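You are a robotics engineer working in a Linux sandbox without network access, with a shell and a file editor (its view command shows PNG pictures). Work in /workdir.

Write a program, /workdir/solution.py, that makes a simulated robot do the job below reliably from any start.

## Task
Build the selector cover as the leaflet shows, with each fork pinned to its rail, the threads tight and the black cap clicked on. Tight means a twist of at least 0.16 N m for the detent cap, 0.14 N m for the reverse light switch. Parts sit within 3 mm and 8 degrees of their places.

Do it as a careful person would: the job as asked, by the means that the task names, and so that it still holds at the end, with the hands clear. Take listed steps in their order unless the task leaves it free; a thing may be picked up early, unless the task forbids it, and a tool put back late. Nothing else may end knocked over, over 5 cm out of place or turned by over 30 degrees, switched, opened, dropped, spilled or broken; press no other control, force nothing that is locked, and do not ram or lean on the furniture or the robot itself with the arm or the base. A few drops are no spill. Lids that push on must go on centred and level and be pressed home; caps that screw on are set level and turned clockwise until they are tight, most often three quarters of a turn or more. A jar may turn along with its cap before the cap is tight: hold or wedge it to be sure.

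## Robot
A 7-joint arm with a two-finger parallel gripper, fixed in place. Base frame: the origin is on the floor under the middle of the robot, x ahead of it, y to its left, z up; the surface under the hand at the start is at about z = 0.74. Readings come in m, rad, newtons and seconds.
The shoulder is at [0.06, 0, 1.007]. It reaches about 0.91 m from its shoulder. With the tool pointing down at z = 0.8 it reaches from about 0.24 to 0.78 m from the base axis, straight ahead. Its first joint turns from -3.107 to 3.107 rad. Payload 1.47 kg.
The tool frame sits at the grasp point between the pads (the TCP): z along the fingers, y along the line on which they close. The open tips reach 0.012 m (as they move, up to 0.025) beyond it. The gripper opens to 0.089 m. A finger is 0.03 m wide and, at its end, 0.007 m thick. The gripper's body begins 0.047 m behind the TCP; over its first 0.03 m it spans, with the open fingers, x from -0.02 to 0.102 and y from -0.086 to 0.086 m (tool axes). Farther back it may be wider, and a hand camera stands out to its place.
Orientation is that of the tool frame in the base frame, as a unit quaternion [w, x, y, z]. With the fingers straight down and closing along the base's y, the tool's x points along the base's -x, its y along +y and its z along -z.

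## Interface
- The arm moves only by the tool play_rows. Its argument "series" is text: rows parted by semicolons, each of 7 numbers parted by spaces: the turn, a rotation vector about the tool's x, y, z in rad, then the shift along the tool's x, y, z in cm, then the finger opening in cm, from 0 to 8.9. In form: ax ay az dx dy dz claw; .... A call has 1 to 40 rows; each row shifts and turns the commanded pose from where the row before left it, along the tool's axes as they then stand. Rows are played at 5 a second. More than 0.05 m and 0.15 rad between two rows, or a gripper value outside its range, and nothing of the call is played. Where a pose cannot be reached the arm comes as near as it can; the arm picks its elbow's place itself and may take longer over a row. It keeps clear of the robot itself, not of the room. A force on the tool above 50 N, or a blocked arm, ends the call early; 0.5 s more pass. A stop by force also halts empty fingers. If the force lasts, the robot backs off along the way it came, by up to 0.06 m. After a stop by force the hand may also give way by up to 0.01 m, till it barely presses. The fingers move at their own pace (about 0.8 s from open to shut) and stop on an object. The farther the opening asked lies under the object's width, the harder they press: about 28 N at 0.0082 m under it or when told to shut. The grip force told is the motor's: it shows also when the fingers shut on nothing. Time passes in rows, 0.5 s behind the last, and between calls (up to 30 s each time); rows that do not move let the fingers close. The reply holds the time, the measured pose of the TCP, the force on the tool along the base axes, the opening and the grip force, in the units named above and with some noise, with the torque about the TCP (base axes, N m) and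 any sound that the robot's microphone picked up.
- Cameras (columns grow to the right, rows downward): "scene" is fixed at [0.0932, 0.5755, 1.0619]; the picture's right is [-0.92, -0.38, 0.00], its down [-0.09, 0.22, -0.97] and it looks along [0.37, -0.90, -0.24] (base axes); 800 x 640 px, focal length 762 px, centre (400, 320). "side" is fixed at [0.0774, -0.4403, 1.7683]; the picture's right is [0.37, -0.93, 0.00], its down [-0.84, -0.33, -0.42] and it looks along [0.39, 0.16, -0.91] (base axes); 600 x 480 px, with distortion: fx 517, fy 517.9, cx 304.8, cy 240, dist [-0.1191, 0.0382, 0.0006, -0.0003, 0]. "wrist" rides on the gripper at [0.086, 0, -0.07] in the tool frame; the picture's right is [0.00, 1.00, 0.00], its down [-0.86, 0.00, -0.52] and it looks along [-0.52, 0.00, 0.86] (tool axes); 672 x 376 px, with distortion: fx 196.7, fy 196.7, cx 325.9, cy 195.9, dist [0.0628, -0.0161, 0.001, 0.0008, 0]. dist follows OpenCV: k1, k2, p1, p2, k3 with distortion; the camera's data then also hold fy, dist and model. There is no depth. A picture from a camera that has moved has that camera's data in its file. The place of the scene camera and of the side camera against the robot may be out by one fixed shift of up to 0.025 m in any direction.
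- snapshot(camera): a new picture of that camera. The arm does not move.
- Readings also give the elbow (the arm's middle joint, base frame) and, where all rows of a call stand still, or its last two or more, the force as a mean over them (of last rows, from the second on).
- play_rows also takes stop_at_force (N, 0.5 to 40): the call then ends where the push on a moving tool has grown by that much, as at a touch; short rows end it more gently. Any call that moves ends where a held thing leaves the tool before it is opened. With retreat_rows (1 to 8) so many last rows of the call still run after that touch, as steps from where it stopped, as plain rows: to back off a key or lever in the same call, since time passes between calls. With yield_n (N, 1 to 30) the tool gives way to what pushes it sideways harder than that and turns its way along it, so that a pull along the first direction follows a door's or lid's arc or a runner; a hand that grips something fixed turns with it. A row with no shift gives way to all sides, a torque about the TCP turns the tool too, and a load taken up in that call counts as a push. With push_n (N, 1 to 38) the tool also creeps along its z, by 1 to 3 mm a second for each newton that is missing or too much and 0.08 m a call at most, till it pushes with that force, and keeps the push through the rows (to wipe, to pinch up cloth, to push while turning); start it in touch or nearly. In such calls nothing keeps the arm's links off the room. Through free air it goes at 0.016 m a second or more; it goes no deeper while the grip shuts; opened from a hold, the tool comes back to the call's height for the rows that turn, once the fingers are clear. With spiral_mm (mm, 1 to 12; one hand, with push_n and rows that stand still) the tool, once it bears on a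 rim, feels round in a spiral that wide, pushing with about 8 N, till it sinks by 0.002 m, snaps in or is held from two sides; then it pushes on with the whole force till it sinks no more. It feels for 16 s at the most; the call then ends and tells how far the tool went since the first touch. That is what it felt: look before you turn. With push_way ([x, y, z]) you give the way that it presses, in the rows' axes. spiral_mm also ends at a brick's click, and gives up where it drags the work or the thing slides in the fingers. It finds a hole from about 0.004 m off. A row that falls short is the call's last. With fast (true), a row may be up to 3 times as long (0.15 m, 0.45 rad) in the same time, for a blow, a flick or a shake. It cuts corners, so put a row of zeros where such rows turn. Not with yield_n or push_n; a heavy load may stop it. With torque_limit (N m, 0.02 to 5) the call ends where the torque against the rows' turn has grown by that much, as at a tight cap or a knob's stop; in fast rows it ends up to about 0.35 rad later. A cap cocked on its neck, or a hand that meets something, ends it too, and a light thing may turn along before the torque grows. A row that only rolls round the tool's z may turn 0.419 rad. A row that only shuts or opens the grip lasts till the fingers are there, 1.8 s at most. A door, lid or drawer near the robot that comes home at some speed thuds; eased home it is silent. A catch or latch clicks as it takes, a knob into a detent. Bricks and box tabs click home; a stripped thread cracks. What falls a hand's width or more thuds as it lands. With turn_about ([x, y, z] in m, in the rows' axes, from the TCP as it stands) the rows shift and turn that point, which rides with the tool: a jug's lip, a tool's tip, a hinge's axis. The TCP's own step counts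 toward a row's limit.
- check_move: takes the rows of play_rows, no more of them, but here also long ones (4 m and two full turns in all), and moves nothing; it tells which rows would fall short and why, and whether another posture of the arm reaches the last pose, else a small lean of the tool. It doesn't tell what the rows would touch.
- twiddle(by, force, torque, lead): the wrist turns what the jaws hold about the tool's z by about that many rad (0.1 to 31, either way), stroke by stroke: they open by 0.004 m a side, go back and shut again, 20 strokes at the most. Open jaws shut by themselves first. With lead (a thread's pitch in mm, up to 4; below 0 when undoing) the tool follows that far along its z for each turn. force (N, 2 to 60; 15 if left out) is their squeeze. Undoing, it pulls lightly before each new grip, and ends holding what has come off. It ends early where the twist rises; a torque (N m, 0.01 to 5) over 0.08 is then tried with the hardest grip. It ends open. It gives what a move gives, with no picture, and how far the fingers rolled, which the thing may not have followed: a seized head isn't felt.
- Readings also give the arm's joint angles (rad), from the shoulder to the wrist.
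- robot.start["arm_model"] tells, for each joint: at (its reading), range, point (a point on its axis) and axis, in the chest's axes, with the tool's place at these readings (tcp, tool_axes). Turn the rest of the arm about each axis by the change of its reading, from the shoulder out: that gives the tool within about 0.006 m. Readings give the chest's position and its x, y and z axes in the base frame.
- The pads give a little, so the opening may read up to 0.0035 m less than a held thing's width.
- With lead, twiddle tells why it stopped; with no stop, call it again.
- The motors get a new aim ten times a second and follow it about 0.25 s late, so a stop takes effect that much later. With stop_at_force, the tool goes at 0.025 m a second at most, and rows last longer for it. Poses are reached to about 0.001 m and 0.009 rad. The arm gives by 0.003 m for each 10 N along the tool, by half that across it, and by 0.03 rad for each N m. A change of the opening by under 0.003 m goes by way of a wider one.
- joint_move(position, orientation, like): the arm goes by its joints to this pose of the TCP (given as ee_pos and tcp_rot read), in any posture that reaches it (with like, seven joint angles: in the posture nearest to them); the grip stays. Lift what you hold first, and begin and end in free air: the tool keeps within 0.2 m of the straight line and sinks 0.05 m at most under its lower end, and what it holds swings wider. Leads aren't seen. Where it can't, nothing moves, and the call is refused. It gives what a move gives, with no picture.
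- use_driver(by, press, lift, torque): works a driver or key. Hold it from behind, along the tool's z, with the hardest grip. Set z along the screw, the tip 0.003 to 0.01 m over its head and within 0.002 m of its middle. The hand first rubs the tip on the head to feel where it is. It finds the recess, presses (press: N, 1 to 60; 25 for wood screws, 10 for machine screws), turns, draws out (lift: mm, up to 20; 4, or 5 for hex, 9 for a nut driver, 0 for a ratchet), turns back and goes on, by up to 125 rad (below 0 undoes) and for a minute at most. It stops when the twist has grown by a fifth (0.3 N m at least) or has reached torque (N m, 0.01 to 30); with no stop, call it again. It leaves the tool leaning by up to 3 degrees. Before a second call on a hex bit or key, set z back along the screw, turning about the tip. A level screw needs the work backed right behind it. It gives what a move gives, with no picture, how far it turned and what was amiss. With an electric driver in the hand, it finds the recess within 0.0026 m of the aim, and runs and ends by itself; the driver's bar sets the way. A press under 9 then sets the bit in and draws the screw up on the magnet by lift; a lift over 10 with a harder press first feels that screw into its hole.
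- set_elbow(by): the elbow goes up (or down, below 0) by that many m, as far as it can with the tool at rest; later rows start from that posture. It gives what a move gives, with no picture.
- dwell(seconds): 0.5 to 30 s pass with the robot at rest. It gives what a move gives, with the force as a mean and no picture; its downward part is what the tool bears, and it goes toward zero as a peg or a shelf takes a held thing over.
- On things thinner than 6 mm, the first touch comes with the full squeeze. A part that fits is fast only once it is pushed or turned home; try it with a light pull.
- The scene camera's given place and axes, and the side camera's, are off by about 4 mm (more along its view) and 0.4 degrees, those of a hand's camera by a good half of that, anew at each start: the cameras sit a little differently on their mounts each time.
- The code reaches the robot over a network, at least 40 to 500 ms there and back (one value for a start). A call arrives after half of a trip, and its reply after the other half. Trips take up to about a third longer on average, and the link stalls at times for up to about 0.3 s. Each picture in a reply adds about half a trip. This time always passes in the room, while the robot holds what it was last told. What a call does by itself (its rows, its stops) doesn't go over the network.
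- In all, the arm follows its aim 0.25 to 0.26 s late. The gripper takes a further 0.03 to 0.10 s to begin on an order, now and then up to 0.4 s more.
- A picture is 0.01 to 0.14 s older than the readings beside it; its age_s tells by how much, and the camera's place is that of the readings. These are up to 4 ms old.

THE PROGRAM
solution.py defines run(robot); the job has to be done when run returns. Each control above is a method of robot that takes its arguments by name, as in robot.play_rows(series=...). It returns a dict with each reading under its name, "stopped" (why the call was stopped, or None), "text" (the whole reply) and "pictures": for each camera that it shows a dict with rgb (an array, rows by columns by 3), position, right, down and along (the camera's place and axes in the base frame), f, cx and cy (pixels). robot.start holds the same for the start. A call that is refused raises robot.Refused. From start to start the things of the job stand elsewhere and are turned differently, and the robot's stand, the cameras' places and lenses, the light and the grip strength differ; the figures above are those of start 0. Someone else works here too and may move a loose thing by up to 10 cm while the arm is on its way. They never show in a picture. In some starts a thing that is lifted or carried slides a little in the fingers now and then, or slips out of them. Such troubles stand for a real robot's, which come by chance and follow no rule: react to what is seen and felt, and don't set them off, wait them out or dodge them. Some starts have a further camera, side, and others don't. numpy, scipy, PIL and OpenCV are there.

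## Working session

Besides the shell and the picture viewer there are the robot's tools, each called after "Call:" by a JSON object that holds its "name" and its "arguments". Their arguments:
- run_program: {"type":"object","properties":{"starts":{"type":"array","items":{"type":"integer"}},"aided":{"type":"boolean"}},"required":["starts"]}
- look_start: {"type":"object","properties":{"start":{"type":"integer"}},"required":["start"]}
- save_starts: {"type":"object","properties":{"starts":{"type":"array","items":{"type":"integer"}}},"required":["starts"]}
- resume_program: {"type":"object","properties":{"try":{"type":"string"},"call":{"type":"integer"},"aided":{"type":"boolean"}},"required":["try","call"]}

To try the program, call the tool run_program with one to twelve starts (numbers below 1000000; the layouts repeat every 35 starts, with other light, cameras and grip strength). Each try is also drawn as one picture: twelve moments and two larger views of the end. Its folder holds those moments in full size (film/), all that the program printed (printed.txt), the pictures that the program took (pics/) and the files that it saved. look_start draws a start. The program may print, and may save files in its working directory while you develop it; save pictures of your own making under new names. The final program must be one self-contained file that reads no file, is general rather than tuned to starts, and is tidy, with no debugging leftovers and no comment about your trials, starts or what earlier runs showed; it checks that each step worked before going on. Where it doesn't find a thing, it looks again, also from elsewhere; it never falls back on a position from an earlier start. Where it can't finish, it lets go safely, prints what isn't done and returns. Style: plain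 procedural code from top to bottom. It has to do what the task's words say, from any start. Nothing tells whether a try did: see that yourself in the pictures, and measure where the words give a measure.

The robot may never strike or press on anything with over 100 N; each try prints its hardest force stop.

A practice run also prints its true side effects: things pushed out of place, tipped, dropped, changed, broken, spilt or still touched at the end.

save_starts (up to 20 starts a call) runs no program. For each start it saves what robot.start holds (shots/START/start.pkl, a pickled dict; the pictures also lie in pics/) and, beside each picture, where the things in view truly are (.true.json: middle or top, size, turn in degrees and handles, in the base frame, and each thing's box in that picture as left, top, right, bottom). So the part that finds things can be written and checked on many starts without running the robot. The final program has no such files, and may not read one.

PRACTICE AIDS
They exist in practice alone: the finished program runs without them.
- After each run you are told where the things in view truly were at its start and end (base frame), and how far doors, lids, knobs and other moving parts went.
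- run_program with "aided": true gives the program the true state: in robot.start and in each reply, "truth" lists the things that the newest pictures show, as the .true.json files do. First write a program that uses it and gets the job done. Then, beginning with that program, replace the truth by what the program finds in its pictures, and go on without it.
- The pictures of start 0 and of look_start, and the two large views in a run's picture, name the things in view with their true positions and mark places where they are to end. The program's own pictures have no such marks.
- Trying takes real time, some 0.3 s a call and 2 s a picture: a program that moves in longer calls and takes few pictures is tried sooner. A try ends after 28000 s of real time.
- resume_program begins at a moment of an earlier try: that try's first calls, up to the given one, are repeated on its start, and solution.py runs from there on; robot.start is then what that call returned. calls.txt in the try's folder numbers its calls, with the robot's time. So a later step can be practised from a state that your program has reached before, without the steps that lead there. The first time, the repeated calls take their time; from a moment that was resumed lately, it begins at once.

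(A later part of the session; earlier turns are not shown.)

View /workdir/tmp/a.png

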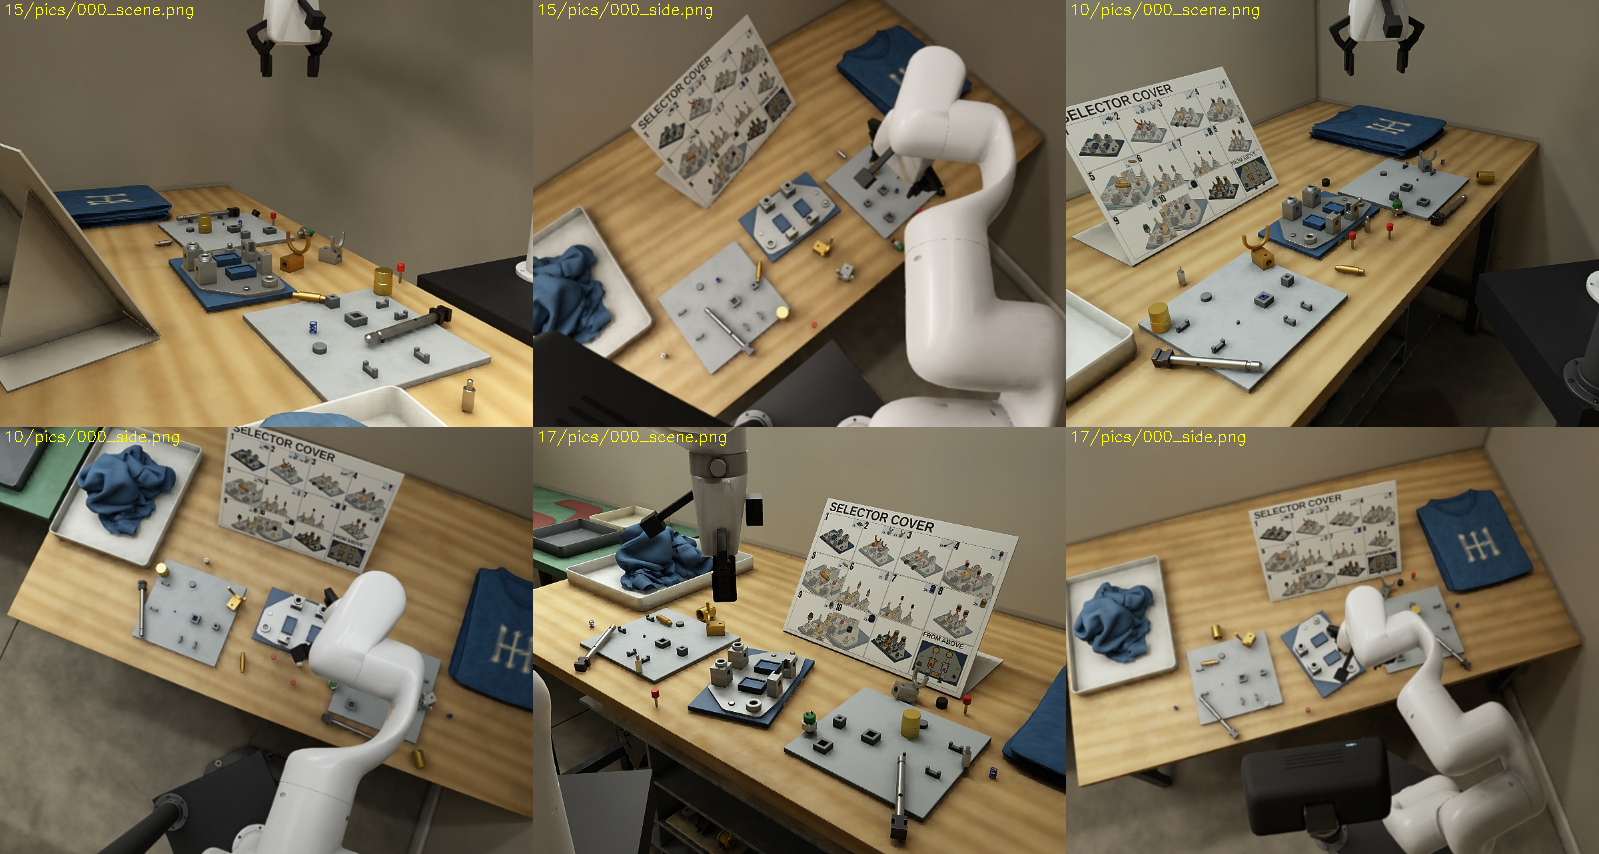

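```bash
cd /workdir; wc -l src/*.py; ls runs | tail -30; df -h . | tail -1
```

```text
   84 src/a_maths.py
  117 src/b_solids.py
  117 src/c_shapes.py
  146 src/d_fitting.py
  360 src/e_finding.py
  142 src/f_arm.py
   86 src/g_moving.py
  204 src/h_looking.py
  159 src/i_planning.py
  219 src/j_handling.py
  327 src/k_building.py
 1961 total
018_start19
018_start2
018_start20
018_start4
019_start1
019_start18
020_start18
021_start18
022_start18
023_start18
024_start18
025_start0
025_start1
025_start2
025_start23
025_start3
025_start5
025_start6
025_start7
026_start0
027_start10
027_start11
027_start12
027_start13
027_start14
027_start15
027_start16
027_start4
027_start8
027_start9
/dev/vda        252G  4.4G   77G   6% /
```

```bash
cd /workdir; cat src/a_maths.py src/b_solids.py src/c_shapes.py
```

```text
"""Builds the selector cover.

The hand camera surveys the bench and shape models are fitted to the edges in its pictures.
Each part is then picked, measured in the hand, fitted by touch and checked.
Shapes are given in millimetres; everything else is in metres, radians and newtons.
"""
from functools import cache
from types import SimpleNamespace as Record

import cv2
import numpy as np
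from scipy import sparse
from scipy.spatial import ConvexHull
from scipy.spatial.transform import Rotation

MM = 0.001
DEG = np.pi / 180
X, Y, Z = np.eye(3)
TABLE = 0.74


class Setback(Exception):
    """A step did not go as planned."""


# ---------------------------------------------------------------- poses

def unit(v):
    v = np.asarray(v, float)
    return v / (np.linalg.norm(v, axis=-1, keepdims=True) + 1e-12)


def wrap(angle):
    return (angle + np.pi) % (2 * np.pi) - np.pi


def turn(vector):
    return Rotation.from_rotvec(vector).as_matrix()


def turn_of(matrix):
    return Rotation.from_matrix(matrix).as_rotvec()


def pose(place=(0, 0, 0), axes=np.eye(3)):
    place, axes = np.asarray(place, float), np.asarray(axes, float)
    T = np.zeros(np.broadcast_shapes(place.shape[:-1], axes.shape[:-2]) + (4, 4))
    T[..., :3, :3], T[..., :3, 3], T[..., 3, 3] = axes, place, 1
    return T


def axes_from(z, x):
    z = unit(z)
    x = unit(x - z * np.sum(z * x, -1, keepdims=True))
    return np.stack(np.broadcast_arrays(x, np.cross(z, x), z), -1)


def inverse(T):
    return np.linalg.inv(T)


def apply(T, points):
    return np.asarray(points) @ T[:3, :3].T + T[:3, 3]


def shifted(T, by):
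    return pose(by) @ T


def turned(T, vector, about):
    R = turn(vector)
    return pose(about - R @ about, R) @ T


def heading(angle):
    return np.stack([np.cos(angle), np.sin(angle), np.zeros_like(angle)], -1)


def bearing(v):
    return np.arctan2(v[..., 1], v[..., 0])


def gap_between(A, B):
    return np.linalg.norm(A[:3, 3] - B[:3, 3]), np.linalg.norm(turn_of(A[:3, :3].T @ B[:3, :3]))


# ---------------------------------------------------------------- solids

def circle(radius, sides=24):
    return radius * 2 / (1 + np.cos(np.pi / sides)) * heading(np.arange(sides) * 2 * np.pi / sides)[:, :2]


def solid(corners, paint):
    return Record(corners=np.asarray(corners, float) * MM, paint=paint, hole=False)


def prism(outline, low, high, paint):
    return solid([(x, y, z) for x, y in outline for z in (low, high)], paint)


def box(xs, ys, zs, paint):
    return prism([(x, y) for x in xs for y in ys], *zs, paint)


def lathe(profile, paint, at=(0, 0), along=2):
    """A round piece along the x, y or z axis (0, 1, 2), from pairs of radius and height."""
    return solid([np.insert(p + at, along, height) for radius, height in profile for p in circle(radius)], paint)


def rod(radius, ends, paint, at=(0, 0), along=2):
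    return lathe([(radius, end) for end in ends], paint, at, along)


def hexagon(radius, ends, paint, at=(0, 0), phase=0):
    return prism(radius * heading(np.arange(phase, 360, 60) * DEG)[:, :2] + at, *ends, paint)


def bore(radius, ends, at=(0, 0), along=2):
    """A hole: it shows as its rims only."""
    piece = rod(radius, ends, 'hole', at, along)
    piece.hole = True
    return piece


def depth_in(shape, points):
    """How far each point lies inside each solid of a shape (below 0: outside)."""
    return -np.maximum.reduceat(points @ shape.planes[:, :3].T + shape.planes[:, 3], shape.firsts, axis=-1)


def edges_of(hull, spacing):
    """Samples along a hull's edges: place, stretch, and the normals of the two faces."""
    rows = []
    for face, (triangle, others) in enumerate(zip(hull.simplices, hull.neighbors)):
        for k, other in enumerate(others):
            n1, n2 = hull.equations[[face, other], :3]
            if other > face and n1 @ n2 < 0.9999:
                a, b = hull.points[np.delete(triangle, k)]
                count = max(1, round(np.linalg.norm(b - a) / spacing))
                rows += [(a + (b - a) * (i + 0.5) / count, (b - a) / count, n1, n2) for i in range(count)]
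    return np.array(rows)


def skin_of(hull, spacing):
    """Samples over a hull's faces: place and normal."""
    a, b, c = hull.points[hull.simplices].transpose(1, 0, 2)
    areas = np.cumsum(np.linalg.norm(np.cross(b - a, c - a), axis=1) / 2)
    count = int(areas[-1] / spacing ** 2) + 4
    face = np.searchsorted(areas, (np.arange(count) + 0.5) / count * areas[-1])
    u, v = (np.outer([0.7548777, 0.5698403], np.arange(count) + 1) % 1)[..., None]
    u, v = np.where(u + v > 1, (1 - u, 1 - v), (u, v))
    return np.stack([a[face] + u * (b - a)[face] + v * (c - a)[face], hull.equations[face, :3]], 1)


def shape_of(pieces, spacing=2.0):
    """Joins convex pieces and samples the edges and faces that stay on the outside."""
    solids = [p for p in pieces if not p.hole]
    hulls = [ConvexHull(p.corners) for p in solids]
    planes = [np.unique(h.equations.round(7), axis=0) for h in hulls]
    shape = Record(solids=solids, planes=np.vstack(planes).astype(np.float32),
                   firsts=np.cumsum([0] + [len(p) for p in planes[:-1]]),
                   corners=np.vstack([p.corners for p in solids]))
    edges, skins, paints = [], [], []
    for piece, hull in zip(solids, hulls):
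        rows = edges_of(hull, spacing * MM)
        across = np.cross(unit(rows[:, 1]), rows[:, 2])
        probes = rows[:, None, 0] + 0.15 * MM * (heading(np.arange(7.5, 360, 15) * DEG)[:, :2] @ np.stack([rows[:, 2], across], 1))
        filled = np.array([(depth_in(shape, p).max(1) > 0).mean() for p in probes])
        smooth = np.sum(rows[:, 2] * rows[:, 3], 1) > 0.95
        edges.append(rows[np.where(smooth, filled < 0.6, (abs(filled - 0.5) > 0.06) & (filled < 0.95))])
        skin = skin_of(hull, 1.3 * spacing * MM)
        skins.append(skin[depth_in(shape, skin[:, 0] + 0.3 * MM * skin[:, 1]).max(1) < 0])
        paints += [piece.paint] * len(skins[-1])
    for piece in pieces:
        if piece.hole:
            hull = ConvexHull(piece.corners)
            rows = edges_of(hull, spacing * MM)
            rows = rows[np.sum(rows[:, 2] * rows[:, 3], 1) < 0.95]
            axis = unit(piece.corners[-1] - piece.corners[len(piece.corners) // 2 - 1])
            outward = axis * np.sign((rows[:, 0] - piece.corners.mean(0)) @ axis)[:, None]
            rows[:, 2], rows[:, 3] = outward, np.zeros(3)
            edges.append(rows[depth_in(shape, rows[:, 0] + 0.5 * MM * outward).max(1) < 0])
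    shape.edges, shape.skin, shape.paints = np.vstack(edges), np.vstack(skins), np.array(paints)
    shape.smooth = np.sum(shape.edges[:, 2] * shape.edges[:, 3], 1) > 0.95
    shape.middle = (shape.corners.min(0) + shape.corners.max(0)) / 2
    shape.radius = np.linalg.norm(shape.corners - shape.middle, axis=1).max()
    return shape


def hidden_by(shape, points, eye):
    """Which points the shape hides from the eye (all in the shape's frame)."""
    hidden = np.zeros(len(points), bool)
    ways = unit(eye - points)
    offset = shape.middle - points
    near = np.linalg.norm(offset - ways * np.maximum(np.sum(offset * ways, 1), 0)[:, None], axis=1) < shape.radius
    above = np.float32(points[near]) @ shape.planes[:, :3].T + (shape.planes[:, 3] + np.float32(0.2 * MM))
    rate = np.float32(ways[near]) @ shape.planes[:, :3].T + np.float32(1e-9)
    crossing = -above / rate
    enter = np.maximum.reduceat(np.where(rate < 0, crossing, 0), shape.firsts, axis=1)
    leave = np.minimum.reduceat(np.where(rate > 0, crossing, 1), shape.firsts, axis=1)
    hidden[near] = (np.maximum(enter, 0) < leave).any(1)
    return hidden


# ---------------------------------------------------------------- the hand

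def tip_reach(opening):
    """How far the finger tips stand out beyond the TCP."""
    return (np.sqrt(55 ** 2 - (opening / MM / 2 - 8.9) ** 2) - 29.85) * MM


def hand_pieces(opening):
    """The pads and ribs of the fingers, their links, the gripper's body and the camera."""
    inner, tip = opening / MM / 2, tip_reach(opening) / MM
    pad = [(x, y, z) for x, z in ((-12, 0), (12, 0), (-15, -3), (15, -3), (-15, -45), (15, -45)) for y in (0, 7)]
    rib = [(x, y, z) for x in (-9, 9) for y in (0, 13) for z in (-10, -45)]
    link = [(x, y, z) for x in (-16, 16) for y, z in ((0, -42), (16, -40), (36, -60), (36, -72), (0, -72))]
    fingers = [solid((np.array(part) + [0, inner, tip]) * [1, side, 1], 'hand') for part in (pad, rib, link) for side in (-1, 1)]
    body = [(x * side, y, z) for x, z in ((27, -47), (40, -77), (40, -160)) for side in (-1, 1) for y in (-55, 55)]
    return fingers + [solid(body, 'hand'), box((68, 102), (-22, 22), (-95, -52), 'hand')]


# ---------------------------------------------------------------- the parts

def cover_pieces():
    """Origin under the middle of the base; the rails run along y and go in from -y."""
    half = [(52, -67.7), (103.8, -58.7), (109.7, -51.5), (109.7, 6), (106, 14), (55.8, 67.8)]
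    pieces = [box((-115, 115), (-75, 75), (0, 11.3), 'blue'),
              prism([(s * x, y) for x, y in half for s in (-1, 1)], 11.3, 18.3, 'grey'),
              rod(12.7, (18.3, 29.8), 'grey', (-90, -38)), bore(7.3, (17, 29.8), (-90, -38)),
              rod(10, (18.3, 25.7), 'grey', (90, -38)), rod(4.7, (25.7, 35), 'grey', (90, -38))]
    for s in (-1, 1):
        x = 34 * s
        pieces += [box((x - 15.3, x + 15.3), (-33.3, 11.3), (18.3, 27.3), 'blue'),
                   box((27.8 * s, 47.7 * s), (-61.8, -44.2), (18.3, 53.7), 'grey'),
                   box((20.3 * s, 27.8 * s), (-58.5, -47.5), (18.3, 34.5), 'grey'),
                   box((x - 15, x + 15), (36, 64.2), (18.3, 53.8), 'grey'),
                   rod(10, (53.8, 62), 'grey', (x, 50)), bore(7, (50, 62), (x, 50)),
                   bore(6.2, (-61.8, -44.2), (x, 40), 1), bore(6.2, (36, 64.2), (x, 40), 1),
                   hexagon(5.2, (18.3, 21.6), 'grey', (91.7 * s, 2.1), 30)]
        for t in (-1, 1):
            pieces += [box((x + 12.85 * t, x + 15.3 * t), (-33.3, 11.3), (27.3, 31), 'blue'),
                       box((x - 12.85, x + 12.85), (-11 + 19.85 * t, -11 + 22.3 * t), (27.3, 31), 'blue'),
                       box((20.3 * s, 27.8 * s), (-53 + 5.5 * t, -53 + 8.8 * t), (18.3, 53.7), 'grey')]
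    return pieces


def fork_pieces(radius, paint):
    """Origin under the middle of the hub; the prongs stand at its +y end."""
    centre, radii = 26 + radius, (radius - 5.8, radius - 0.2)
    arc = np.linspace(np.pi, 2 * np.pi, 13)
    bow = [solid([(r * np.cos(a), y, centre + r * np.sin(a)) for r in radii for a in ends for y in (12.2, 17.8)], paint)
           for ends in zip(arc, arc[1:])]
    tips = [box(s * np.array(radii), (12.2, 17.8), (centre, centre + 8.8), paint) for s in (-1, 1)]
    return [box((-12, 12), (-19, 19), (0, 24), paint), box((-7.5, 7.5), (12.2, 17.8), (24, 28), paint),
            bore(6.1, (-19, 19), (0, 12), 1), bore(2.4, (0, 24), (0, -10)), *bow, *tips]


def rail_pieces():
    """Origin on the axis where the head ends; the shaft runs along +y, the pin hole along z."""
    return [rod(6, (0, 108.5), 'steel', along=1), rod(5, (108.5, 115.5), 'steel', along=1),
            lathe([(6, 115.5), (6, 127), (3.2, 130)], 'steel', along=1), bore(2.5, (-5.7, 5.7), (0, 41)),
            box((-9.8, 9.8), (-7.8, 0), (-8.7, 8.7), 'black'), box((-6, 6), (-17, -7.8), (-8.7, 8.7), 'black'),
            box((-9.8, 9.8), (-24.8, -17), (-8.7, 8.7), 'black')]


def round_pieces():
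    """The turned parts by name; each stands on its origin, with its axis along z."""
    return {
        'pin': [lathe([(0.8, 0), (2.3, 4.4), (2.3, 23.5)], 'steel'), rod(6.3, (23.5, 35), 'red')],
        'plunger': [lathe([(1.1, 0), (5.9, 4.9), (5.9, 28)], 'steel'), rod(2.9, (28, 38), 'steel')],
        'spring': [rod(5.2, (0.5, 15.5), 'navy')],
        'cap': [rod(14.3, (0, 18.5), 'gold'), rod(13.9, (18.5, 38), 'gold'), bore(11.3, (0, 18))],
        'breather': [rod(9.8, (0, 14.5), 'black'), bore(5.7, (0, 10))],
        'interlock': [lathe([(5, 9.8), (7, 11), (7, 43), (5, 44.2)], 'gold'),
                      lathe([(3, 0), (5, 2), (5, 9.8)], 'gold'), lathe([(5, 44.2), (5, 52), (3, 54)], 'gold')],
        'switch': [rod(5.5, (0, 10.3), 'steel'), hexagon(13.8, (10.3, 22), 'steel'), rod(9.8, (22, 32.7), 'green'),
                   box((-4.5, -3.5), (-3, 3), (32.7, 40), 'gold'), box((3.5, 4.5), (-3, 3), (32.7, 40), 'gold')]}


def block(middle, half, heights):
    return box(*[(m - h, m + h) for m, h in zip(middle, half)], heights, 'grey')


def socket(middle, outer, inner, top):
    wall = (outer - inner) / 2
    return [block(middle + s * (inner + wall) * way, half, (10, top))
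            for s in (-1, 1) for way, half in ((X[:2], (wall, outer)), (Y[:2], (inner, wall)))]


def cradle(middle, way, top):
    return [block(middle + s * 8.2 * way[:2], 2.7 - 0.7 * way[:2], (10, top)) for s in (-1, 1)]


def board_pieces(s):
    """A parts board with its holders; `s` is 1 for the left board and -1 for the right one."""
    pieces = [block((0, 0), (119.5, 114.2), (0, 10)), rod(8.8, (10, 17.3), 'grey', (-20 * s, 70)),
              rod(2.3, (10, 16), 'grey', (-35 * s, -15)),
              *socket((25 * s, -15), 11.3, 6.5, 22), *socket((85 * s, -15), 7.9, 2.9, 26),
              *cradle((-90 * s, 45), X, 18), *cradle((-90 * s, -30), X, 18)]
    if s > 0:
        return pieces + cradle((9, -80), Y, 21) + cradle((51, -80), Y, 21)
    return pieces + socket((-70, -80), 11.3, 6.5, 21)


def leaflet_pieces():
    """Origin under the middle of the card's lower edge; it leans back toward +y."""
    steps = np.linspace((0, 4), (147, 264), 23)
    card = [solid([(x, y + t, z) for x in (-210, 210) for y, z in ends for t in (0, 2)], 'grey') for ends in zip(steps, steps[1:])]
    return card + [box((-209, 209), (2, 162), (0, 3), 'grey')]


def all_shapes():
    shapes = {name: shape_of(pieces, 1.5) for name, pieces in round_pieces().items()}
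    shapes.update({'big fork': shape_of(fork_pieces(28, 'gold')), 'small fork': shape_of(fork_pieces(22, 'grey')),
                   'rail': shape_of(rail_pieces()), 'cover': shape_of(cover_pieces(), 3),
                   'left board': shape_of(board_pieces(1), 4), 'right board': shape_of(board_pieces(-1), 4),
                   'leaflet': shape_of(leaflet_pieces(), 8)})
    return shapes
```

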